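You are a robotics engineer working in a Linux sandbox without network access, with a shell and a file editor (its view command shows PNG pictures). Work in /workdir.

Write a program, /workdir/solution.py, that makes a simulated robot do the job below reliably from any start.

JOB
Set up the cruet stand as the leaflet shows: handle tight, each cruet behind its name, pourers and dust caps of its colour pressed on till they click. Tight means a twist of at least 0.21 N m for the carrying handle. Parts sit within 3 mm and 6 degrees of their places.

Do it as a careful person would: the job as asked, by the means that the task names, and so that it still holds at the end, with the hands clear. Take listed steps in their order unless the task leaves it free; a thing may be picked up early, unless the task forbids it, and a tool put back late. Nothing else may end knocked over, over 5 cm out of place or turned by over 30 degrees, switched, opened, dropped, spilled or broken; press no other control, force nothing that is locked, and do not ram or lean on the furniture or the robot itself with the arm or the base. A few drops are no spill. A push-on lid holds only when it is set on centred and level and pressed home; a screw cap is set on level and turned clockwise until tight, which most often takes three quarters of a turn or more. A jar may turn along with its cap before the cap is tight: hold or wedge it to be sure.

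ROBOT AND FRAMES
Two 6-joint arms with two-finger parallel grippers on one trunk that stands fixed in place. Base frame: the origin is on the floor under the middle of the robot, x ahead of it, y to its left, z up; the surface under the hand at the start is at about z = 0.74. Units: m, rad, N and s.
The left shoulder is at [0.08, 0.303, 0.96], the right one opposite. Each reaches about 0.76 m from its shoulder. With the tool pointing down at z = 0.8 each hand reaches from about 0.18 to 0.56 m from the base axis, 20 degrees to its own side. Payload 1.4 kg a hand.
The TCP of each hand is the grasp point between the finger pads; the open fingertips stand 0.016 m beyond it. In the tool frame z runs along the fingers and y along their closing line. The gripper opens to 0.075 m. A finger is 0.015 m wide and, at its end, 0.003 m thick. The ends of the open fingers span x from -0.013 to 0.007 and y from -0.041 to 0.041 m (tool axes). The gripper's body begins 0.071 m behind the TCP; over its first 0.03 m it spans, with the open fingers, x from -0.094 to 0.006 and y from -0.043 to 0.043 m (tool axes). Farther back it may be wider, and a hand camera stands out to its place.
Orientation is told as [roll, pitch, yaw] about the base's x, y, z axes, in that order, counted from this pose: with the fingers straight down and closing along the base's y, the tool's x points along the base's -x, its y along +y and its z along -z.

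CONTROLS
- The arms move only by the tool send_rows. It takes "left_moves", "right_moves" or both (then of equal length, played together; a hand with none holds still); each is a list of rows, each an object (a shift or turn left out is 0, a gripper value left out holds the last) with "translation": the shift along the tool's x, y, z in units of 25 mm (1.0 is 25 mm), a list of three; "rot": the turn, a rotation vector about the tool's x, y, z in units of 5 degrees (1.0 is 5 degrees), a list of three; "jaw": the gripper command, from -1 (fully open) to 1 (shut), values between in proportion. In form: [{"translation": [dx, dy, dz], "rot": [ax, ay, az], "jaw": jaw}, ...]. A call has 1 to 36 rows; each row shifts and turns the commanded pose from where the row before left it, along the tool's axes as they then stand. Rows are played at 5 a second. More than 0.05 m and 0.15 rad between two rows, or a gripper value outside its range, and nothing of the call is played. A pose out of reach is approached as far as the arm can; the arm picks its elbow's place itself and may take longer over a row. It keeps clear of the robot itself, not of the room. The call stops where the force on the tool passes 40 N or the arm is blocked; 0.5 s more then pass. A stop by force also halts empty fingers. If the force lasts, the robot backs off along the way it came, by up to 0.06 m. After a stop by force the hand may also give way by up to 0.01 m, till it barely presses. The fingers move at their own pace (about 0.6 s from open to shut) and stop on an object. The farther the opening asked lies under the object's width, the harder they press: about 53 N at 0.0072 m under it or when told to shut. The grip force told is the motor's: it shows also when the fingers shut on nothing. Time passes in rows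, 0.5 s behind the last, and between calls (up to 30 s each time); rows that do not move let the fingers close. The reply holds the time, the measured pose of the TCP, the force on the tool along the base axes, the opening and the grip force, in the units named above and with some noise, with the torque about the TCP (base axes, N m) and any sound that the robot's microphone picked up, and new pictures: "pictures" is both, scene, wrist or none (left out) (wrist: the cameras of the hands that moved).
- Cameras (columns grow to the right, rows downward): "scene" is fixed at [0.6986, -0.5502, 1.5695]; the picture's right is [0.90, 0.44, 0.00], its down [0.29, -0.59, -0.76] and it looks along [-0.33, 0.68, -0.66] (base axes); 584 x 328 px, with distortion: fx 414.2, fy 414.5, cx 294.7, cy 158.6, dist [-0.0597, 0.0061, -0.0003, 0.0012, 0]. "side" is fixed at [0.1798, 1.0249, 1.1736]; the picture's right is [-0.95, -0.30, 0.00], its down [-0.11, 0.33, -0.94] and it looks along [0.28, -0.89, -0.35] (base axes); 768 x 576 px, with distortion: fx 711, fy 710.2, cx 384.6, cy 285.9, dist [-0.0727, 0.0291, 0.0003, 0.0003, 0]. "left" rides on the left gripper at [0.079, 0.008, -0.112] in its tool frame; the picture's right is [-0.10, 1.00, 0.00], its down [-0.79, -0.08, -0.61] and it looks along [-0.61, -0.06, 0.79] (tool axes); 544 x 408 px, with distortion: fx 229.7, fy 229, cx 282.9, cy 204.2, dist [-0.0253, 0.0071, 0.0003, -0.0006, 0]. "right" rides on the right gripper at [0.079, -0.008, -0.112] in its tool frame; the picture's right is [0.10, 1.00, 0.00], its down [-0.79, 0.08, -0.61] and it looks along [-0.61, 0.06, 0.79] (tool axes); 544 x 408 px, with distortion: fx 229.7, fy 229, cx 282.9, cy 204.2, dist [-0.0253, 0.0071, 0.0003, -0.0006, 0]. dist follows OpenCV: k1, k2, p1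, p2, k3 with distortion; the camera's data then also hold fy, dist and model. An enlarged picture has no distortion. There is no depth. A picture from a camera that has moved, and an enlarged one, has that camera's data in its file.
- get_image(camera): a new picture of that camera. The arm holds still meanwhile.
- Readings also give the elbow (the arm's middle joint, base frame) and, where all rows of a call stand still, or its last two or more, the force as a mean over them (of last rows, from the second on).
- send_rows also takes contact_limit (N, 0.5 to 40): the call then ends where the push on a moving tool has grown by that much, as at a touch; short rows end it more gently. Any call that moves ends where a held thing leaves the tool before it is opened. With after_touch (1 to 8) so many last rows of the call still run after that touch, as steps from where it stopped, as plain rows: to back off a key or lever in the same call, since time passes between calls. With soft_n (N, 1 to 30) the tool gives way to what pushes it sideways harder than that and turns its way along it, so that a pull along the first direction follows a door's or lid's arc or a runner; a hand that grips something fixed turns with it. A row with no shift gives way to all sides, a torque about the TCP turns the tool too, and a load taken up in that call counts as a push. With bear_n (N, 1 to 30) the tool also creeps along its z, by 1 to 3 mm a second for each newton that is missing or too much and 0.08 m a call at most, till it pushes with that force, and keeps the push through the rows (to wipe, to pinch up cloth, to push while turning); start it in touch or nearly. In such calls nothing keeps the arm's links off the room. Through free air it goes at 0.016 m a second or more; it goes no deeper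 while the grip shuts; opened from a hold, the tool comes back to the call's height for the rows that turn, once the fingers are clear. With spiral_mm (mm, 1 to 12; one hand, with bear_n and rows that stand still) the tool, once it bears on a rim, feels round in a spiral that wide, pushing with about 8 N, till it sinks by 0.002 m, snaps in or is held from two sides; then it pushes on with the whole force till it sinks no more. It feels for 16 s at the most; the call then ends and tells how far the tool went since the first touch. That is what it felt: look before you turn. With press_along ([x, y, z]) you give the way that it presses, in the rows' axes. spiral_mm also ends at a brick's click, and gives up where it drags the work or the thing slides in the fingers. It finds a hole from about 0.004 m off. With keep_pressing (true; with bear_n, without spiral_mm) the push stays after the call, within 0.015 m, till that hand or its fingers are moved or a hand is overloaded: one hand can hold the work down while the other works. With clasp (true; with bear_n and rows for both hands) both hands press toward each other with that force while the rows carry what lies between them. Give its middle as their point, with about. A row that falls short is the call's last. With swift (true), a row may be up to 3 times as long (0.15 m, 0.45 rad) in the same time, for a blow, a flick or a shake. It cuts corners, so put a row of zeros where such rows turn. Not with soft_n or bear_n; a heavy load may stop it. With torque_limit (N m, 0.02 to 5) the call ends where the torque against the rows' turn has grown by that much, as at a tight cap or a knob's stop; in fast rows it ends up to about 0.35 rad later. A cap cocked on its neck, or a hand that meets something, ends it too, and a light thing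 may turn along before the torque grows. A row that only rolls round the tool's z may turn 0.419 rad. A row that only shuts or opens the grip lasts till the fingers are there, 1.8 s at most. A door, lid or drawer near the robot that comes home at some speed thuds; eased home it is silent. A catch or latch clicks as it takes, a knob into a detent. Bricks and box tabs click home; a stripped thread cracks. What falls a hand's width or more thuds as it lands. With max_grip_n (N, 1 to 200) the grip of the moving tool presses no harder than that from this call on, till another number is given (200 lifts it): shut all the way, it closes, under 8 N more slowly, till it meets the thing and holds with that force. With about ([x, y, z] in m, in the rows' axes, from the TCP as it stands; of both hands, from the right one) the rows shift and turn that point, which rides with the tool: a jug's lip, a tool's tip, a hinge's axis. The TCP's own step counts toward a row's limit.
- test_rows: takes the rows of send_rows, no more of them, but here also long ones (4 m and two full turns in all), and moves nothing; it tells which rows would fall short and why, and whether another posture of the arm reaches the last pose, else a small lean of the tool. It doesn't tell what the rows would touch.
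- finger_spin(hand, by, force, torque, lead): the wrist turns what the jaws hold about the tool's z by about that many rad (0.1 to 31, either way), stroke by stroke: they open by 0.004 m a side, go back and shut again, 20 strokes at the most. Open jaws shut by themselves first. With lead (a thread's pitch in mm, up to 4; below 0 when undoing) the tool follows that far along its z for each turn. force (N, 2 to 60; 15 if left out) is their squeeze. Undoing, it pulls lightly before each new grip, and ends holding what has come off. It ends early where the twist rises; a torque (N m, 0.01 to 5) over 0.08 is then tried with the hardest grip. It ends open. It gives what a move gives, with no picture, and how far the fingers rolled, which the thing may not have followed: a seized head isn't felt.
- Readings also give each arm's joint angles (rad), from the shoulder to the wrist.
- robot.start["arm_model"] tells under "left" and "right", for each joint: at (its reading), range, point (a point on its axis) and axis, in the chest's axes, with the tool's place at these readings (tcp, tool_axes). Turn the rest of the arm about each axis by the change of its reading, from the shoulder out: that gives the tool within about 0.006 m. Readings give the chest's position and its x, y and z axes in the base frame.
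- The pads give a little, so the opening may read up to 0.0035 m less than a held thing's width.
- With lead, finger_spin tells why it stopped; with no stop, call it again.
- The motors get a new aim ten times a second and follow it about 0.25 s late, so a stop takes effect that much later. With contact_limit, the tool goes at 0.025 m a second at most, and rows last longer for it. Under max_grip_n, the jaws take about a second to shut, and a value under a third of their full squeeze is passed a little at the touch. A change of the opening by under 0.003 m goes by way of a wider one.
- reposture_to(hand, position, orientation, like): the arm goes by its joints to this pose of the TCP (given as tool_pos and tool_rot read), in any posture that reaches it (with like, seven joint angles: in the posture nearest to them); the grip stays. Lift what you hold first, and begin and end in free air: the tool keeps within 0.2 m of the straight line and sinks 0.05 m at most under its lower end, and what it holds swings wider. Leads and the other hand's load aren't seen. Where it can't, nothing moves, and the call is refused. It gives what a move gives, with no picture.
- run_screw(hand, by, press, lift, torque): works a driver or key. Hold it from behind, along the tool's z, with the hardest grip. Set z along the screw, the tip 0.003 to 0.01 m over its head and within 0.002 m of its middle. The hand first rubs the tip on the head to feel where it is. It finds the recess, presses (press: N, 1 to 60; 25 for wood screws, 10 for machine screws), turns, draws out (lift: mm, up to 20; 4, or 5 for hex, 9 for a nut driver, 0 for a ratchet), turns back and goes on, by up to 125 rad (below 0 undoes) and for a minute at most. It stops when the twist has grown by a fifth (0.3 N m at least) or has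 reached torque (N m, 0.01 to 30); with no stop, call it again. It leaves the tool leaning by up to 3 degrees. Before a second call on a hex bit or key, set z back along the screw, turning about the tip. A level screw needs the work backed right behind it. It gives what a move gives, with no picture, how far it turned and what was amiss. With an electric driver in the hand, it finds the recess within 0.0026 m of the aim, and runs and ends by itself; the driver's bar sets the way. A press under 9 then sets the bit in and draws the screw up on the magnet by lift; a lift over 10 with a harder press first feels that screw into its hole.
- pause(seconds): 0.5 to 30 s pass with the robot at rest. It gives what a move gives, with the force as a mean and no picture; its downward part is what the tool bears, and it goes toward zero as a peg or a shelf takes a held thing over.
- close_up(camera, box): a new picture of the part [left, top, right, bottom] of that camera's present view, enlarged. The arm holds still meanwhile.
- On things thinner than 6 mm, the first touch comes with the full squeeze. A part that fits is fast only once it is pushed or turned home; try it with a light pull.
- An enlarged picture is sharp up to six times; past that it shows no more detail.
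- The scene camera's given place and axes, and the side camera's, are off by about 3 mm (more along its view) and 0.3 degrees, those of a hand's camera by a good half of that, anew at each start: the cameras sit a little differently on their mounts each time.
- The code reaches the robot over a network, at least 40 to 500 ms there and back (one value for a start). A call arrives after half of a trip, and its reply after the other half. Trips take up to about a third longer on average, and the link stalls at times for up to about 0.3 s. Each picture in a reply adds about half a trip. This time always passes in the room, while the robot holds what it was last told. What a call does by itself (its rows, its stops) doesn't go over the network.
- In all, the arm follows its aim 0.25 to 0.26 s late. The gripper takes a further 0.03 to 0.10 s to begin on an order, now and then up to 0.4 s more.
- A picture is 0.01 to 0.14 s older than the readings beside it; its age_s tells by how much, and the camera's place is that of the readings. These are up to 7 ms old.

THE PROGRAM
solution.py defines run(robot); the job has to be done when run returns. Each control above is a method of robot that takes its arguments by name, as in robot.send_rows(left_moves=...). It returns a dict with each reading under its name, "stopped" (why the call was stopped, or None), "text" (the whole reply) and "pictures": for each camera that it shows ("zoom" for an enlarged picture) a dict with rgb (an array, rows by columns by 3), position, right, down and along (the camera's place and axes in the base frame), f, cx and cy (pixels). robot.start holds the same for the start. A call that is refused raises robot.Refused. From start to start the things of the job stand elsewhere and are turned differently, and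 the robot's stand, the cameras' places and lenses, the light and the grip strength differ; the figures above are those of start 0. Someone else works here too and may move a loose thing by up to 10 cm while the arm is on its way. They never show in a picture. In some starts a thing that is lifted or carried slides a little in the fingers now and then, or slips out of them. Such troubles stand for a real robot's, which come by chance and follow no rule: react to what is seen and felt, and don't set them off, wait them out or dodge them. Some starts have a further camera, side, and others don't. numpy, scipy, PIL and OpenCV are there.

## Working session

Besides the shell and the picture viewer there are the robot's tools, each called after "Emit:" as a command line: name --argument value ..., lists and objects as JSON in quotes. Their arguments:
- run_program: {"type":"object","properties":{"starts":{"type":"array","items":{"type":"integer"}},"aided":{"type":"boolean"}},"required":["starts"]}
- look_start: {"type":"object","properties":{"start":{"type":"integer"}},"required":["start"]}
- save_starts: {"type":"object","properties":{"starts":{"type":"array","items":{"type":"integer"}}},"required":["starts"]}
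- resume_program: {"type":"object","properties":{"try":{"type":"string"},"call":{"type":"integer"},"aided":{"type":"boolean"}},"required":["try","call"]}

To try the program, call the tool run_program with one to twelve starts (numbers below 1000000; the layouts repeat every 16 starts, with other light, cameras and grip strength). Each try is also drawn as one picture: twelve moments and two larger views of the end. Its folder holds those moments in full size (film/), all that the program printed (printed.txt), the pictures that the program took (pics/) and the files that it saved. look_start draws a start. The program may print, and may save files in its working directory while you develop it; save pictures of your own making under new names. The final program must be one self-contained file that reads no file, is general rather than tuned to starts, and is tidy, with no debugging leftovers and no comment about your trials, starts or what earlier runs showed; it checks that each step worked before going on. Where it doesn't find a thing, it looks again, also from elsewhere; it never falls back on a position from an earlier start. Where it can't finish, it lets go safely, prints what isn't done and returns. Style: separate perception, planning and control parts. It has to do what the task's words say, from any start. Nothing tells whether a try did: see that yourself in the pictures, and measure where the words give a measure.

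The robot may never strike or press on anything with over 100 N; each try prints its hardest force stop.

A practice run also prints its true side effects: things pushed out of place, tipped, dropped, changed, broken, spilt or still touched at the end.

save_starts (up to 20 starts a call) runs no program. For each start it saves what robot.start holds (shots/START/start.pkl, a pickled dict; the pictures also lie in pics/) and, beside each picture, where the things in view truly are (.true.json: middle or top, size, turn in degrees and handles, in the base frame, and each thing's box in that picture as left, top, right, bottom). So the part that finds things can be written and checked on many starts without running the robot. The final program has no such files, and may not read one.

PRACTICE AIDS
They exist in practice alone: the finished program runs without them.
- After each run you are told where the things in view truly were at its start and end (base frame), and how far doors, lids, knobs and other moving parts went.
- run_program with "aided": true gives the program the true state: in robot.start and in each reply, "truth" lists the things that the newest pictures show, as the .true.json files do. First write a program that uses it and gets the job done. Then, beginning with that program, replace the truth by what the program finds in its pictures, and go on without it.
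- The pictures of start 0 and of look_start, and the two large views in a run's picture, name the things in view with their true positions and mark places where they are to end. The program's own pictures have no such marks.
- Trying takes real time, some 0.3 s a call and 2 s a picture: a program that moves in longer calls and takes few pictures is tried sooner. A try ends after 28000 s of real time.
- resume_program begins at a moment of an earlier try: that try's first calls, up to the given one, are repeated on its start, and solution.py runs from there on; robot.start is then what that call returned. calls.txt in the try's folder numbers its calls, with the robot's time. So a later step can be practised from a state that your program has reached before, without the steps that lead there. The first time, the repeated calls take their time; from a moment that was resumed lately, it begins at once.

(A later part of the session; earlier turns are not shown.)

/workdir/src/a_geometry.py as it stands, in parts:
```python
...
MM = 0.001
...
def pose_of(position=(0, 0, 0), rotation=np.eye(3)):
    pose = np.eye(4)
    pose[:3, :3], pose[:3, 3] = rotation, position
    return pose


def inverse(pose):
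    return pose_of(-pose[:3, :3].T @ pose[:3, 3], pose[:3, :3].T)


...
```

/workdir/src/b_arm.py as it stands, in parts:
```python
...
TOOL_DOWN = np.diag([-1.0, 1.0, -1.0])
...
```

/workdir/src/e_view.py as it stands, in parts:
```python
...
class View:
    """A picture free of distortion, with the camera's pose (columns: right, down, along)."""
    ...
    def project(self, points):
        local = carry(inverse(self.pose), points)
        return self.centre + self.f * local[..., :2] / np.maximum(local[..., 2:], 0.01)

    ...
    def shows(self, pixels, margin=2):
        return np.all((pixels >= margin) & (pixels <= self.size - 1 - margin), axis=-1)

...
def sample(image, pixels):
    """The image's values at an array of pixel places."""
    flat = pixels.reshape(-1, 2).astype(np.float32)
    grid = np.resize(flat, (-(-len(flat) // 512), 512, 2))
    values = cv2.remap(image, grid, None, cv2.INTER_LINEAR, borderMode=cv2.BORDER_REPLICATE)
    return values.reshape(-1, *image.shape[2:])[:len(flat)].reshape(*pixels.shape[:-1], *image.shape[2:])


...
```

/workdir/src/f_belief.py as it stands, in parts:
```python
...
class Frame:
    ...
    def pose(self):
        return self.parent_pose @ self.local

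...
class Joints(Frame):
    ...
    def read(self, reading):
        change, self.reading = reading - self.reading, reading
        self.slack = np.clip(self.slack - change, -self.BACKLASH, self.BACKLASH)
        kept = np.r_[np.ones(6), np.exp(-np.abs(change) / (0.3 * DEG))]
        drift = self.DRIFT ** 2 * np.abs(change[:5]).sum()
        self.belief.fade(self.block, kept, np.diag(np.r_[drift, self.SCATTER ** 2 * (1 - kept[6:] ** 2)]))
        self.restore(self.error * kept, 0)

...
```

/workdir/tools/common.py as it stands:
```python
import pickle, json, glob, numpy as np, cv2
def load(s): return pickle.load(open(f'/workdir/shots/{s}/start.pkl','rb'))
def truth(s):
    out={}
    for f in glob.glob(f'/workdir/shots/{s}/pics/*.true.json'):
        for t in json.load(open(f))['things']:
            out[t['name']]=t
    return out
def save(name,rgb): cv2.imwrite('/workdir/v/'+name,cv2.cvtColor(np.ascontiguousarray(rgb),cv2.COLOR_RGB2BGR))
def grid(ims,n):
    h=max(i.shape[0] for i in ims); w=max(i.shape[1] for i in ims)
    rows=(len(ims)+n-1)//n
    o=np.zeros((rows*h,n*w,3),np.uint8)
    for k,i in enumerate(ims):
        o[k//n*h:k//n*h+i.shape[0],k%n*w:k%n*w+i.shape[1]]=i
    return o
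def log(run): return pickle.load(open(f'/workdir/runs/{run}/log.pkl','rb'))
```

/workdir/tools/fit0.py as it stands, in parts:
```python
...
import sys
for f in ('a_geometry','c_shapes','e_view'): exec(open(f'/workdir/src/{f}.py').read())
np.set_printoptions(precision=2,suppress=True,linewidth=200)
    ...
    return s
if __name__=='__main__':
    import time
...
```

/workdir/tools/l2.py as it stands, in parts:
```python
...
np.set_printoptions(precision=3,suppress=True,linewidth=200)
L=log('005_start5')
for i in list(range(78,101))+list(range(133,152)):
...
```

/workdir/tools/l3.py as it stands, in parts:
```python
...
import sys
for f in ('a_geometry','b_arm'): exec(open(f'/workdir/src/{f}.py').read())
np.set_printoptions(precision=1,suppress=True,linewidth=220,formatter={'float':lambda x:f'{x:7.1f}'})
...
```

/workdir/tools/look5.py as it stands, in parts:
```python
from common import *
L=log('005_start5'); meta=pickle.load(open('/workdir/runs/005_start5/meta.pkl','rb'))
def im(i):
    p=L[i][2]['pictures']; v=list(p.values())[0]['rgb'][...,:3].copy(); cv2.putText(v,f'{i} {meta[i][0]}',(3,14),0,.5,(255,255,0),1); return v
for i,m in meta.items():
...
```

```bash
cd /workdir && cut -c1-330 runs/006_start5/dbg.txt | sed 's/ \[0.*//' | awk 'NR<26 || (NR>25)' | cut -c1-260 | sed 's/  */ /g'
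```

```text
[1] rep [ 2.1 -17.3 14.0 -10.7 -1.5 4.0]
[1] time_s: 1.0
left_tool_pos:
left_tool_rot:
left_force:
left_moment:
left_gripper_width: 0.0751
left_finger_force: 0.0
left_joint angles:
left_elbow:
right_tool_pos:
right_tool_rot:
right_force:
right_moment:
right_gripper_width: 0.0751
right_finger_force: 0.0
right_joint angles:
right_elbow:
chest position:
chest axes: [[1.0, 0.0, 0.0],
[2] {'stopped': None, 'text': 'every row is in reach', 'every row is in reach': '', 'pictures': {}}
[3] {'stopped': None, 'text': "right hand would fall short: row 1 (row 1: the arm can't take that pose from this posture; short by 0.592 m and 0.0 rad; no clear posture reaches the last pose from here)", 'right hand would fall short': "row 1 (row 1: the arm ca
[4] dc [ 0.0 0.0 0.0 0.0 0.0 0.0] dq [ 0.1 -0.4 0.4 -0.1 -0.0 -0.1] c-q [ 2.1 -16.9 13.6 -10.6 -1.5 4.1] [2.8, 0.9, -0.3]
[5] dc [ 0.0 0.0 0.0 0.0 0.0 0.0] dq [ 0.1 -0.4 0.4 -0.1 -0.0 -0.1] c-q [ 2.0 -16.5 13.2 -10.6 -1.5 4.1] [2.2, 0.1, 0.1]
[6] 123 dc [ 2.0 2.0 2.0 0.0 0.0 0.0] dq [ 1.4 -2.2 9.7 -5.5 0.0 -0.4] c-q [ 2.6 -12.3 5.4 -5.1 -1.5 4.5] [2.5, 0.8, 1.0]
[7] 123 dc [ 2.0 2.0 2.0 0.0 0.0 0.0] dq [ 0.7 0.7 1.6 -0.3 0.6 1.1] c-q [ 3.9 -11.0 5.9 -4.7 -2.1 3.4] [2.7, -1.0, -0.1]
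[8] 123 dc [ 2.0 2.0 2.0 0.0 0.0 0.0] dq [ -0.2 0.4 2.8 -3.3 1.8 2.1] c-q [ 6.1 -9.5 5.1 -1.4 -3.9 1.3] [3.0, 0.4, 0.0]
[9] 123 dc [ 2.0 2.0 2.0 0.0 0.0 0.0] dq [ 5.3 0.1 3.8 -0.4 -5.6 -2.2] c-q [ 2.8 -7.5 3.3 -1.0 1.7 3.6] [2.2, 0.2, -0.6]
[10] 123 dc [ 2.0 2.0 2.0 0.0 0.0 0.0] dq [ -1.0 -0.2 1.5 -1.5 3.1 2.8] c-q [ 5.8 -5.3 3.8 0.6 -1.4 0.8] [1.2, 0.1, -0.2]
[11] 123 dc [ 2.0 2.0 2.0 0.0 0.0 0.0] dq [ -0.7 -1.4 5.4 -2.1 0.4 0.6] c-q [ 8.5 -1.9 0.4 2.6 -1.8 0.2] [4.2, 1.2, 0.4]
[12] 123 dc [ 2.0 2.0 2.0 0.0 0.0 0.0] dq [ 2.5 2.6 0.0 1.3 0.1 -0.6] c-q [ 8.0 -2.6 2.3 1.3 -1.9 0.8] [2.0, 0.6, 0.9]
[13] 123 dc [ 2.0 2.0 2.0 0.0 0.0 0.0] dq [ 4.0 -1.2 3.8 -1.5 -0.3 -0.9] c-q [ 6.0 0.6 0.5 2.9 -1.6 1.7] [1.0, 0.0, 0.3]
[14] 123 dc [ 2.0 2.0 2.0 0.0 0.0 0.0] dq [ 3.6 0.4 -2.0 2.5 0.2 0.3] c-q [ 4.4 2.2 4.5 0.3 -1.8 1.4] [1.5, 0.3, 1.0]
[15] 123 dc [ 2.0 2.0 2.0 0.0 0.0 0.0] dq [ 0.3 -0.9 2.1 -2.3 0.6 1.6] c-q [ 6.1 5.1 4.4 2.6 -2.4 -0.2] [1.1, 0.0, 1.4]
[16] 123 dc [ 2.0 2.0 2.0 0.0 0.0 0.0] dq [ 0.9 0.7 1.9 2.6 -2.0 -1.0] c-q [ 7.2 6.4 4.5 0.0 -0.4 0.8] [1.7, -0.9, 0.9]
[17] 123 dc [ 2.0 2.0 2.0 0.0 0.0 0.0] dq [ 6.7 -1.0 8.8 -3.8 0.4 0.2] c-q [ 2.5 9.5 -2.3 3.8 -0.8 0.6] [1.2, -0.1, 1.0]
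[18] 123 dc [ 2.0 2.0 2.0 0.0 0.0 0.0] dq [ 0.0 1.4 -1.7 2.3 0.1 -0.1] c-q [ 4.5 10.0 1.4 1.5 -0.9 0.7]
[19] 123 dc [ 2.0 2.0 2.0 0.0 0.0 0.0] dq [ 3.4 3.8 0.2 1.1 -1.1 1.4] c-q [ 3.1 8.3 3.2 0.4 0.2 -0.7] [-0.4, 0.4, 0.3]
[20] 123 dc [ 2.0 2.0 2.0 0.0 0.0 0.0] dq [ 1.1 1.0 1.3 -0.3 0.5 0.8] c-q [ 4.0 9.3 3.9 0.7 -0.3 -1.5] [1.1, 0.3, 0.8]
[21] 123 dc [ 2.0 2.0 2.0 0.0 0.0 0.0] dq [ 3.8 4.0 2.8 -1.8 0.0 -3.7] c-q [ 2.1 7.3 3.0 2.5 -0.3 2.2] [2.1, -0.3, 0.9]
[22] 123 dc [ -2.0 -2.0 -2.0 0.0 0.0 0.0] dq [ -0.7 -0.3 -0.0 0.2 1.3 0.7] c-q [ 0.9 5.6 1.1 2.3 -1.6 1.5] [1.4, -0.2, 1.0]
[23] 123 dc [ -2.0 -2.0 -2.0 0.0 0.0 0.0] dq [ -2.5 -0.0 -1.0 2.0 0.2 0.4] c-q [ 1.4 3.6 0.1 0.3 -1.8 1.1] [-1.4, 0.5, -0.5]
[24] 123 dc [ -2.0 -2.0 -2.0 0.0 0.0 0.0] dq [ 0.1 0.1 -0.8 -0.3 -0.1 -0.0] c-q [ -0.7 1.5 -1.2 0.6 -1.7 1.1]
[25] 123 dc [ -2.0 -2.0 -2.0 0.0 0.0 0.0] dq [ -1.4 1.2 -0.4 2.2 0.0 -0.6] c-q [ -1.2 -1.7 -2.7 -1.6 -1.7 1.7] [-1.2, -0.5, -1.3]
[26] 123 dc [ -2.0 -2.0 -2.0 0.0 0.0 0.0] dq [ -1.0 -0.8 -0.1 -0.2 0.3 0.9] c-q [ -2.3 -2.9 -4.7 -1.4 -2.0 0.8] [-0.9, 0.4, 0.2]
[27] 123 dc [ -2.0 -2.0 -2.0 0.0 0.0 0.0] dq [ -0.8 -0.5 -5.9 3.4 0.1 0.8] c-q [ -3.5 -4.4 -0.8 -4.8 -2.1 -0.0] [1.7, 0.3, 0.3]
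[28] 123 dc [ -2.0 -2.0 -2.0 0.0 0.0 0.0] dq [ -1.4 -0.1 1.1 -2.0 -0.6 -1.4] c-q [ -4.0 -6.4 -3.9 -2.8 -1.5 1.4] [-1.1, -0.8, -0.8]
[29] 123 dc [ -2.0 -2.0 -2.0 0.0 0.0 0.0] dq [ -1.5 0.0 -2.0 -1.1 0.3 1.5] c-q [ -4.5 -8.4 -3.9 -1.8 -1.8 -0.1] [1.6, 1.1, -0.6]
[30] 123 dc [ -2.0 -2.0 -2.0 0.0 0.0 0.0] dq [ -3.6 -0.9 0.9 -0.9 -0.5 -1.3] c-q [ -2.9 -9.5 -6.7 -0.8 -1.2 1.1] [-0.9, -0.6, -1.4]
[31] 123 dc [ -2.0 -2.0 -2.0 0.0 0.0 0.0] dq [ -0.9 -0.1 -0.3 0.4 0.3 0.8] c-q [ -4.0 -11.4 -8.4 -1.2 -1.5 0.3]
[32] 123 dc [ -2.0 -2.0 -2.0 0.0 0.0 0.0] dq [ -1.0 -2.9 -1.7 -0.5 0.6 -2.7] c-q [ -5.0 -10.5 -8.8 -0.7 -2.1 3.0]
[33] 123 dc [ -2.0 -2.0 -2.0 0.0 0.0 0.0] dq [ -4.6 0.2 -2.5 1.3 0.1 0.6] c-q [ -2.4 -12.7 -8.3 -2.0 -2.3 2.4]
[34] 123 dc [ -2.0 -2.0 -2.0 0.0 0.0 0.0] dq [ 1.2 -3.8 -2.6 -0.3 -4.6 -0.0] c-q [ -5.6 -10.8 -7.7 -1.8 2.3 2.4] [1.8, -0.3, -1.1]
[35] 123 dc [ -2.0 -2.0 -2.0 0.0 0.0 0.0] dq [ -5.7 -0.2 -5.4 -1.7 3.4 -0.1] c-q [ -1.9 -12.6 -4.3 -0.1 -1.1 2.5] [2.6, 1.4, -1.0]
[36] 123 dc [ -2.0 -2.0 -2.0 0.0 0.0 0.0] dq [ -2.2 -0.8 1.0 -0.3 0.8 2.0] c-q [ -1.7 -13.8 -7.3 0.2 -1.9 0.5] [-1.5, 0.0, -2.6]
[37] 123 dc [ -2.0 -2.0 -2.0 0.0 0.0 0.0] dq [ -2.8 -0.2 -5.1 1.3 -0.4 -0.1] c-q [ -1.0 -15.6 -4.2 -1.2 -1.5 0.6] [-1.2, -0.6, -2.6]
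[38] 123 dc [ -2.0 -2.0 -2.0 0.0 0.0 0.0] dq [ -0.3 -5.4 -1.1 0.6 -1.1 -1.4] c-q [ -2.6 -12.2 -5.1 -1.7 -0.4 1.9] [-2.5, -0.2, -1.7]
[39] 123 dc [ -2.0 -2.0 -2.0 0.0 0.0 0.0] dq [ -1.7 0.1 -1.3 1.0 2.6 1.5] c-q [ -3.0 -14.3 -5.8 -2.8 -3.1 0.4]
[40] 123 dc [ -2.0 -2.0 -2.0 0.0 0.0 0.0] dq [ -1.3 -4.4 -0.3 -2.9 -5.6 -2.3] c-q [ -3.7 -11.9 -7.4 0.1 2.5 2.7] [-2.3, -0.5, -1.9]
[41] 123 dc [ -2.0 -2.0 -2.0 0.0 0.0 0.0] dq [ -0.8 -1.3 -1.1 -0.7 -0.3 -0.1] c-q [ -4.8 -12.6 -8.4 0.8 2.8 2.7] [-0.6, -0.2, -1.5]
[42] 123 dc [ -2.0 -2.0 -2.0 0.0 0.0 0.0] dq [ -5.1 -5.2 -1.0 -2.9 1.8 1.3] c-q [ -1.7 -9.4 -9.4 3.7 1.0 1.4] [-3.3, -0.9, -1.5]
[43] 123 dc [ -2.0 -2.0 -2.0 0.0 0.0 0.0] dq [ -0.9 -1.1 -3.5 0.6 0.1 0.9] c-q [ -2.8 -10.3 -7.9 3.2 1.0 0.5] [-0.6, 0.1, -2.0]
[44] 123 dc [ -2.0 -2.0 -2.0 0.0 0.0 0.0] dq [ -1.5 1.8 -4.9 2.0 0.5 1.4] c-q [ -3.3 -14.1 -5.1 1.2 0.4 -0.9] [-2.9, -1.3, -2.9]
[45] 123 dc [ -2.0 -2.0 -2.0 0.0 0.0 0.0] dq [ -2.3 -1.2 0.8 -1.5 -0.0 0.3] c-q [ -3.0 -14.9 -7.8 2.7 0.4 -1.3]
[46] 123 dc [ 2.0 2.0 2.0 0.0 0.0 0.0] dq [ 0.0 0.0 0.0 0.0 0.0 0.0] c-q [ -1.0 -12.9 -5.8 2.7 0.4 -1.3]
[47] 123 dc [ 2.0 2.0 2.0 0.0 0.0 0.0] dq [ -0.6 -2.4 0.2 -1.8 0.4 1.6] c-q [ 1.6 -8.5 -4.0 4.5 0.1 -2.8] [-1.9, 0.7, -1.9]
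[48] 123 dc [ 2.0 2.0 2.0 0.0 0.0 0.0] dq [ 3.1 -0.8 1.0 -0.1 -0.8 -1.9] c-q [ 0.5 -5.6 -3.0 4.6 0.9 -0.9] [2.1, 0.4, -0.1]
[49] 123 dc [ 2.0 2.0 2.0 0.0 0.0 0.0] dq [ -0.8 2.7 -2.2 3.5 0.6 0.6] c-q [ 3.3 -6.4 1.2 1.2 0.3 -1.6] [1.2, 0.6, -0.3]
[50] 123 dc [ 2.0 2.0 2.0 0.0 0.0 0.0] dq [ 1.7 -1.2 3.6 -2.3 0.1 0.3] c-q [ 3.7 -3.1 -0.4 3.5 0.2 -1.9]
[51] 123 dc [ 2.0 2.0 2.0 0.0 0.0 0.0] dq [ 1.2 -0.0 -0.4 0.4 -0.5 -1.1] c-q [ 4.5 -1.1 2.0 3.1 0.6 -0.8] [1.7, 0.0, 0.8]
[52] 123 dc [ 2.0 2.0 2.0 0.0 0.0 0.0] dq [ 3.5 2.3 -0.6 4.3 -1.0 1.2] c-q [ 3.0 -1.4 4.6 -1.2 1.6 -2.0] [-0.1, -0.8, 0.3]
[53] 123 dc [ 2.0 2.0 2.0 0.0 0.0 0.0] dq [ 0.7 -1.1 7.6 -3.5 -0.1 -0.7] c-q [ 4.3 1.7 -1.0 2.3 1.7 -1.3] [1.4, 0.6, 1.0]
[54] 123 dc [ 2.0 2.0 2.0 0.0 0.0 0.0] dq [ 0.4 0.3 3.8 -1.2 0.8 1.3] c-q [ 5.9 3.3 -2.9 3.5 0.9 -2.6]
[55] 123 dc [ 2.0 2.0 2.0 0.0 0.0 0.0] dq [ 4.2 0.3 -0.8 0.5 -0.5 -1.1] c-q [ 3.7 5.0 -0.1 3.0 1.3 -1.6]
[56] 123 dc [ 2.0 2.0 2.0 0.0 0.0 0.0] dq [ 2.1 -1.7 4.5 -2.8 -0.1 -0.1] c-q [ 3.6 8.7 -2.6 5.8 1.4 -1.4] [1.7, -0.6, 1.4]
[57] 123 dc [ 2.0 2.0 2.0 0.0 0.0 0.0] dq [ 1.8 2.0 1.4 3.7 -0.2 -1.8] c-q [ 3.8 8.7 -1.9 2.1 1.6 0.4] [1.3, -0.4, 0.3]
[58] 123 dc [ 2.0 2.0 2.0 0.0 0.0 0.0] dq [ 0.4 -0.1 0.9 -0.8 -0.1 -0.3] c-q [ 5.4 10.7 -0.8 3.0 1.7 0.7] [-0.1, -0.4, 0.7]
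[59] 123 dc [ 2.0 2.0 2.0 0.0 0.0 0.0] dq [ 4.0 6.3 0.7 0.0 0.9 0.7] c-q [ 3.4 6.5 0.5 2.9 0.8 -0.0] [-1.1, -0.6, 0.2]
[60] 123 dc [ 2.0 2.0 2.0 0.0 0.0 0.0] dq [ 2.6 -1.3 1.6 -0.3 -0.2 -0.5] c-q [ 2.9 9.8 0.9 3.2 1.1 0.5]
[61] 123 dc [ 2.0 2.0 2.0 0.0 0.0 0.0] dq [ -0.5 5.4 -2.5 3.1 1.3 2.1] c-q [ 5.3 6.4 5.4 0.2 -0.3 -1.6] [-0.5, -1.5, 0.3]
[62] 123 dc [ 2.0 2.0 2.0 0.0 0.0 0.0] dq [ 0.7 -1.8 3.6 -0.7 -2.2 -0.7] c-q [ 6.6 10.2 3.8 0.9 1.9 -0.9]
[63] 123 dc [ 2.0 2.0 2.0 0.0 0.0 0.0] dq [ 3.1 1.3 2.1 -1.5 1.5 0.8] c-q [ 5.5 10.8 3.7 2.4 0.5 -1.7] [-0.4, -0.7, 1.0]
[64] 123 dc [ 2.0 2.0 2.0 0.0 0.0 0.0] dq [ 5.3 -0.4 10.2 -2.8 -0.3 -2.3] c-q [ 2.2 13.2 -4.5 5.2 0.8 0.6]
[65] 123 dc [ 2.0 2.0 2.0 0.0 0.0 0.0] dq [ 1.8 5.1 -1.0 4.9 0.7 -0.0] c-q [ 2.5 10.1 -1.5 0.3 0.1 0.7] [-0.7, -0.9, -0.2]
[66] 123 dc [ 2.0 2.0 2.0 0.0 0.0 0.0] dq [ 1.9 6.5 2.0 -0.6 0.6 2.7] c-q [ 2.6 5.6 -1.5 0.9 -0.6 -2.1] [-3.3, -1.6, -0.3]
[67] 123 dc [ 2.0 2.0 2.0 0.0 0.0 0.0] dq [ 1.5 2.1 -1.3 1.4 -2.4 -1.5] c-q [ 3.1 5.5 1.8 -0.5 1.8 -0.6] [-1.5, -0.3, 0.0]
[68] 456 dc [ 0.0 0.0 0.0 2.0 2.0 2.0] dq [ 1.8 0.1 0.3 -0.4 -0.3 -0.7] c-q [ 1.3 5.4 1.5 1.8 4.1 2.1]
[69] 456 dc [ 0.0 0.0 0.0 2.0 2.0 2.0] dq [ -4.4 -0.9 2.0 -1.8 10.2 6.0] c-q [ 5.7 6.3 -0.5 5.6 -4.1 -1.8] [-2.9, -0.7, 0.2]
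[70] 456 dc [ 0.0 0.0 0.0 2.0 2.0 2.0] dq [ 3.1 1.1 -2.4 2.3 -0.3 -1.0] c-q [ 2.6 5.2 1.9 5.4 -1.8 1.2] [-0.2, -0.7, -0.1]
[71] 456 dc [ 0.0 0.0 0.0 2.0 2.0 2.0] dq [ 0.9 5.3 0.0 6.7 -0.2 2.6] c-q [ 1.7 -0.1 1.8 0.7 0.4 0.5] [-0.8, -1.3, 0.5]
[72] 456 dc [ 0.0 0.0 0.0 2.0 2.0 2.0] dq [ 0.0 -0.1 -0.3 0.4 0.0 0.0] c-q [ 1.7 -0.0 2.1 2.3 2.4 2.5] [-1.2, 0.2, -0.5]
[73] 456 dc [ 0.0 0.0 0.0 2.0 2.0 2.0] dq [ 2.1 -0.3 -0.9 1.2 -0.7 -2.0] c-q [ -0.4 0.2 3.0 3.0 5.1 6.5] [-0.2, -0.4, -0.1]
[74] 456 dc [ 0.0 0.0 0.0 2.0 2.0 2.0] dq [ -1.5 0.7 0.4 1.4 8.0 2.3] c-q [ 1.1 -0.4 2.6 3.6 -0.9 6.2] [-0.7, 0.4, 0.3]
[75] 456 dc [ 0.0 0.0 0.0 2.0 2.0 2.0] dq [ 0.8 -0.6 1.1 -0.4 -1.6 1.2] c-q [ 0.3 0.2 1.5 6.1 2.7 7.0]
[76] 456 dc [ 0.0 0.0 0.0 2.0 2.0 2.0] dq [ 0.0 -0.1 -0.3 0.4 0.0 0.0] c-q [ 0.3 0.3 1.7 7.7 4.7 9.0] [1.9, 0.4, 0.3]
[77] 456 dc [ 0.0 0.0 0.0 2.0 2.0 2.0] dq [ -1.0 -0.8 2.2 1.6 0.5 0.9] c-q [ 1.3 1.1 -0.5 8.1 6.2 10.2] [2.2, 1.5, 0.7]
[78] 456 dc [ 0.0 0.0 0.0 2.0 2.0 2.0] dq [ 1.1 0.4 0.6 2.6 7.8 10.3] c-q [ 0.3 0.7 -1.1 7.5 0.4 1.9] [1.5, -0.5, 0.4]
[79] 456 dc [ 0.0 0.0 0.0 2.0 2.0 2.0] dq [ 0.6 -0.2 1.0 0.3 0.2 0.4] c-q [ -0.3 0.9 -2.0 9.2 2.2 3.5]
[80] 456 dc [ 0.0 0.0 0.0 2.0 2.0 2.0] dq [ -0.2 0.8 -2.3 7.4 1.9 4.8] c-q [ -0.1 0.1 0.2 3.8 2.3 0.7] [-0.1, 0.0, 0.1]
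[81] 456 dc [ 0.0 0.0 0.0 2.0 2.0 2.0] dq [ 0.0 0.0 0.0 0.0 0.0 0.0] c-q [ -0.1 0.1 0.2 5.8 4.3 2.7]
[82] 456 dc [ 0.0 0.0 0.0 -2.0 -2.0 -2.0] dq [ -1.5 0.1 -0.2 0.0 -0.2 -0.5] c-q [ 1.4 -0.0 0.4 3.7 2.5 1.2]
[83] 456 dc [ 0.0 0.0 0.0 -2.0 -2.0 -2.0] dq [ 0.0 0.0 0.0 0.0 0.0 0.0] c-q [ 1.4 -0.0 0.4 1.7 0.5 -0.8]
[84] 456 dc [ 0.0 0.0 0.0 -2.0 -2.0 -2.0] dq [ -0.3 -0.6 0.9 -1.3 0.1 0.3] c-q [ 1.7 0.6 -0.5 1.0 -1.6 -3.2]
[85] 456 dc [ 0.0 0.0 0.0 -2.0 -2.0 -2.0] dq [ 1.4 0.2 -0.3 0.0 0.2 0.6] c-q [ 0.3 0.4 -0.2 -1.0 -3.8 -5.7] [1.2, 0.1, 0.6]
[86] 456 dc [ 0.0 0.0 0.0 -2.0 -2.0 -2.0] dq [ 0.2 1.0 -0.6 0.6 -1.9 -5.9] c-q [ 0.1 -0.7 0.4 -3.7 -3.9 -1.9] [-0.5, -1.1, -0.8]
[87] 456 dc [ 0.0 0.0 0.0 -2.0 -2.0 -2.0] dq [ -0.3 -0.2 -0.1 0.4 0.1 0.3] c-q [ 0.4 -0.5 0.5 -6.0 -6.0 -4.1]
[88] 456 dc [ 0.0 0.0 0.0 -2.0 -2.0 -2.0] dq [ 1.0 -1.1 3.2 -8.8 -6.6 -3.7] c-q [ -0.6 0.7 -2.7 0.8 -1.3 -2.5] [-1.0, -1.5, -0.1]
[89] 456 dc [ 0.0 0.0 0.0 -2.0 -2.0 -2.0] dq [ -0.3 -0.1 0.1 -0.0 0.1 0.3] c-q [ -0.3 0.8 -2.8 -1.2 -3.4 -4.7]
[90] 456 dc [ 0.0 0.0 0.0 -2.0 -2.0 -2.0] dq [ 0.0 0.0 0.0 0.0 0.0 0.0] c-q [ -0.3 0.8 -2.8 -3.2 -5.4 -6.7]
[91] 456 dc [ 0.0 0.0 0.0 -2.0 -2.0 -2.0] dq [ -2.4 -0.1 0.7 -4.6 -0.7 -4.2] c-q [ 2.1 0.9 -3.6 -0.6 -6.7 -4.5] [-0.4, 0.2, -0.5]
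[92] 456 dc [ 0.0 0.0 0.0 -2.0 -2.0 -2.0] dq [ 3.4 -0.3 0.7 0.1 -9.4 -7.0] c-q [ -1.3 1.2 -4.3 -2.7 0.7 0.5] [-2.9, -0.3, -1.0]
[93] 456 dc [ 0.0 0.0 0.0 -2.0 -2.0 -2.0] dq [ -2.2 -0.1 -0.8 -1.3 2.9 -2.6] c-q [ 0.9 1.3 -3.5 -3.4 -4.3 1.1] [2.0, 0.7, -0.3]
[94] 456 dc [ 0.0 0.0 0.0 -2.0 -2.0 -2.0] dq [ 1.3 -0.0 0.4 -0.2 -2.4 -1.2] c-q [ -0.4 1.3 -3.9 -5.2 -3.8 0.4]
[95] 456 dc [ 0.0 0.0 0.0 -2.0 -2.0 -2.0] dq [ -0.3 -0.1 0.1 -0.0 0.1 0.3] c-q [ -0.1 1.4 -4.0 -7.1 -5.9 -1.9] [-0.2, -0.6, -0.7]
[96] 456 dc [ 0.0 0.0 0.0 -2.0 -2.0 -2.0] dq [ 0.1 1.7 -2.4 -3.0 -4.3 -2.9] c-q [ -0.3 -0.3 -1.6 -6.1 -3.6 -1.0] [-0.6, -0.6, 0.7]
[97] 456 dc [ 0.0 0.0 0.0 -2.0 -2.0 -2.0] dq [ -1.3 0.3 -0.3 0.0 0.4 1.2] c-q [ 1.0 -0.6 -1.3 -8.1 -6.1 -4.2] [-0.2, -0.6, -1.3]
[98] 456 dc [ 0.0 0.0 0.0 -2.0 -2.0 -2.0] dq [ 2.5 -1.5 1.6 -3.5 -8.4 -6.0] c-q [ -1.5 0.9 -2.9 -6.6 0.4 -0.2] [-1.4, -0.1, -0.5]
[99] 456 dc [ 0.0 0.0 0.0 -2.0 -2.0 -2.0] dq [ -0.1 0.2 -0.7 0.5 0.0 0.1] c-q [ -1.4 0.6 -2.2 -9.1 -1.7 -2.3] [-0.5, -0.4, -0.5]
[100] 456 dc [ 0.0 0.0 0.0 -2.0 -2.0 -2.0] dq [ -4.4 0.9 -2.0 0.9 1.8 -0.6] c-q [ 3.0 -0.3 -0.2 -12.0 -5.4 -3.7] [1.1, 0.5, 0.4]
[101] 456 dc [ 0.0 0.0 0.0 -2.0 -2.0 -2.0] dq [ 2.3 -0.7 1.6 -2.8 -0.9 -2.1] c-q [ 0.7 0.4 -1.8 -11.2 -6.5 -3.6] [-2.4, -0.9, -0.2]
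[102] rep [ -3.5 -13.4 -9.4 -2.2 -0.1 4.9]
[103] rep [ -3.5 -8.0 3.3 -6.4 1.7 6.3]
[104] rep [ -3.3 -12.8 -9.9 4.6 1.1 6.3]
[105] dither dc [ 1.3 -1.3 6.4 1.0 -5.4 3.6] dq [ -1.1 -15.8 0.4 2.7 -6.1 9.7] c-q [ -0.9 1.7 -3.9 2.9 1.8 0.3] [-1.3, 0.4, -0.5]
[106] dither dc [ 11.8 10.8 -13.4 -13.7 -0.9 -3.2] dq [ 12.3 11.5 -18.6 -11.9 -0.2 -6.2] c-q [ -1.5 1.0 1.2 1.1 1.1 3.2] [2.3, 0.0, 0.6]
[107] dither dc [ -36.3 -11.7 -5.4 5.3 0.8 -3.6] dq [ -34.1 -7.4 -6.7 7.2 0.1 -5.1] c-q [ -3.6 -3.3 2.5 -0.7 1.8 4.8] [-0.5, -0.3, 0.1]
[108] dither dc [ 27.4 12.6 11.2 21.0 -1.2 6.7] dq [ 25.4 5.4 19.0 19.8 -2.3 9.3] c-q [ -1.7 4.0 -5.3 0.5 2.9 2.1]
[109] dither dc [ 4.9 -9.5 -6.1 -22.9 2.1 -1.3] dq [ 3.7 -14.2 -6.1 -19.1 4.3 -1.3] c-q [ -0.4 8.7 -5.3 -3.4 0.7 2.1] [-2.2, -0.2, -0.7]
[110] dither dc [ -19.1 -3.0 5.8 14.6 6.7 1.4] dq [ -17.6 4.3 4.5 3.9 5.1 0.2] c-q [ -2.0 1.4 -4.0 7.4 2.3 3.3]
[111] dither dc [ 3.6 0.8 9.4 9.5 -14.7 11.6] dq [ 2.7 4.9 10.4 17.4 -12.8 14.2] c-q [ -1.1 -2.8 -5.0 -0.5 0.4 0.7] [1.8, 0.5, -0.1]
[112] dither dc [ 20.0 9.1 -5.2 -18.1 27.2 4.5] dq [ 15.8 3.2 -7.5 -20.2 27.2 9.1] c-q [ 3.1 3.1 -2.6 1.6 0.3 -3.9]
```

```bash
cd /workdir/tools && cat > look5b.py <<'EOF'
from common import *
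L=log('005_start5'); meta=pickle.load(open('/workdir/runs/005_start5/meta.pkl','rb'))
def im(i):
    p=L[i][2]['pictures']; v=list(p.values())[0]['rgb'][...,:3].copy(); cv2.putText(v,f'{i} {meta[i][0]}',(3,14),0,.5,(255,255,0),1); return v
def rs(a): return cv2.resize(a,(544,410),interpolation=cv2.INTER_AREA)
save('a.png',grid([rs(im(i)) for i in (182,189,192,193)],2))
EOF
python look5b.py; ls ../runs/005_start5/film; ls ../runs/002_start0 ../runs/003_start2 ../pics
```

```text
00_0s.png
01_18s.png
02_35s.png
03_53s.png
04_70s.png
05_89s.png
06_99s.png
07_118s.png
08_138s.png
09_162s.png
10_190s.png
11_223s.png
../pics:

../runs/002_start0:
calls.txt
film
film.png
pics
printed.txt
solution.py

../runs/003_start2:
calls.txt
film
film.png
pics
printed.txt
solution.py
```

View /workdir/v/a.png

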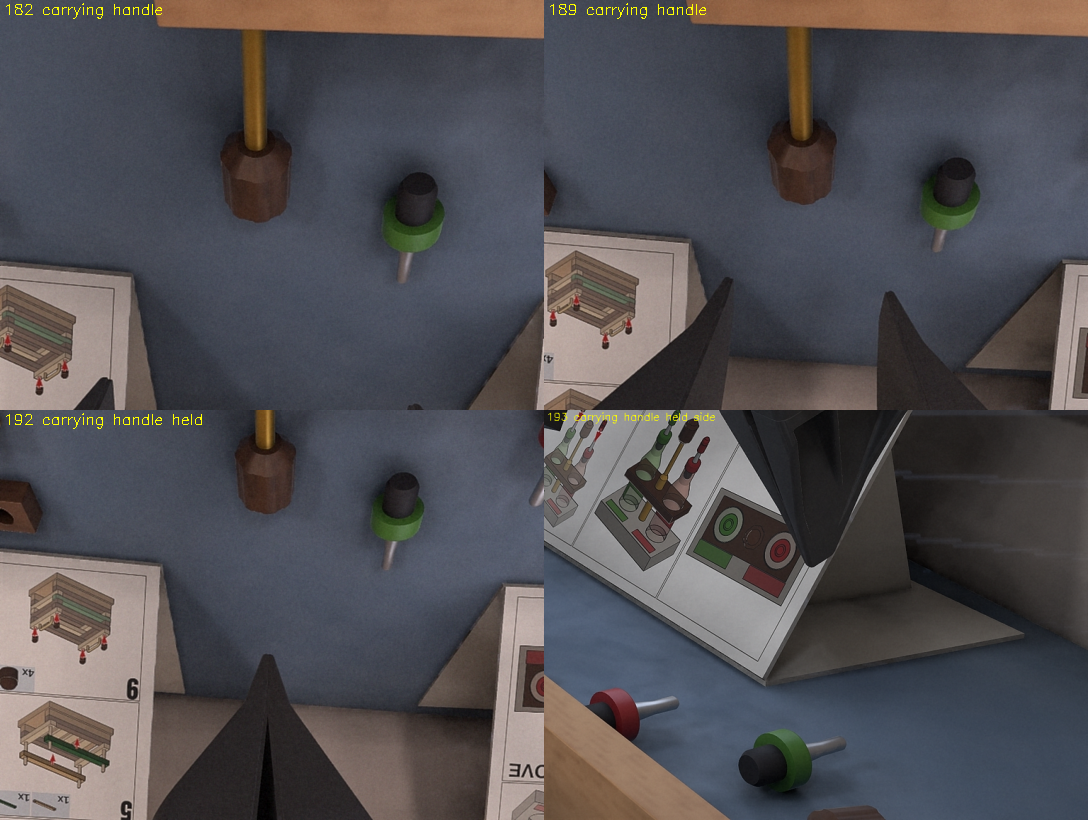

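```bash
cd /workdir/tools && cat > fing.py <<'EOF'
from common import *
for f in ('a_geometry','b_arm','c_shapes','d_parts','e_view'): exec(open(f'/workdir/src/{f}.py').read())
np.set_printoptions(precision=1,suppress=True,linewidth=200)
L=log('005_start5'); meta=pickle.load(open('/workdir/runs/005_start5/meta.pkl','rb'))
def rect(v,o,a,b,ra,rb,s):
    A,B=np.meshgrid(np.arange(ra[0],ra[1],1/s),np.arange(rb[0],rb[1],1/s))
    P=(np.array(o)+A[...,None]*np.array(a)+B[...,None]*np.array(b))*MM
    px=v.project(P); im=sample(v.rgb,px)*v.shows(px,0)[...,None]; im=np.clip(255*(im/255)**.6,0,255).astype(np.uint8).copy()
    for t in range(int(np.ceil(ra[0]/10))*10,ra[1],10): x=int((t-ra[0])*s); im[:,x]=im[:,x]*.6+(0,100,100); cv2.putText(im,str(t),(x+1,10),0,.33,(255,255,0))
    for t in range(int(np.ceil(rb[0]/10))*10,rb[1],10): y=int((t-rb[0])*s); im[y]=im[y]*.6+(0,100,100); cv2.putText(im,str(t),(0,y+10),0,.33,(255,255,0))
    return im
if __name__=='__main__':
    ims=[]; r=L[0][2]; T=pose_of(r['right_tool_pos'],Rotation.from_euler('xyz',r['right_tool_rot']).as_matrix()@TOOL_DOWN); M=inverse(T)@View(r['pictures']['right']).pose; print(M[:3,3]*1000,(inverse(meta[58][3])@meta[58][2])[:3,3]*1000)
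    for i in (58,64,70):
        v=View(L[i][2]['pictures']['zoom']); v.pose=M; w=meta[i][4]*500
        ims.append(rect(v,(7,w,0),(0,1,0),(0,0,1),(-12,38),(-80,24),5)); ims.append(rect(v,(7,-w,0),(0,-1,0),(0,0,1),(-12,38),(-80,24),5))
    a=grid(ims,6); ims=[]
    for i,s in ((58,1),(58,-1),(61,1)):
        v=View(L[i][2]['pictures']['zoom']); v.pose=M; w=meta[i][4]*500*s
        ims.append(rect(v,(0,w,0),(1,0,0),(0,0,1),(-80,20),(-70,24),5))
    save('a.png',np.vstack([a,grid(ims,3)]))
    ims=[]
    for i,o,a_,ra in ((42,(0,-37.5,0),(1,0,0),(-110,30)),(48,(7,0,0),(0,1,0),(-80,80)),(41,(0,0,0),(1,0,0),(-170,110))):
        v=View(L[i][2]['pictures']['zoom']); v.pose=inverse(meta[i][3])@v.pose; print(v.pose[:3,3]*1000)
        ims.append(rect(v,o,a_,(0,0,1),ra,(-100,25) if i!=41 else(-260,25),4 if i!=41 else 2.2))
    save('b.png',np.hstack([np.pad(i,((0,630-len(i)),(0,0),(0,0))) for i in ims]))
EOF
python fing.py
```

```text
[  78.3   -8.7 -112.5] [  79.    -7.7 -112.3]
[ 121.1 -581.1 -219. ]
[ 579.3  120.4 -222.3]
[ 121.1 -581.1 -219. ]
```

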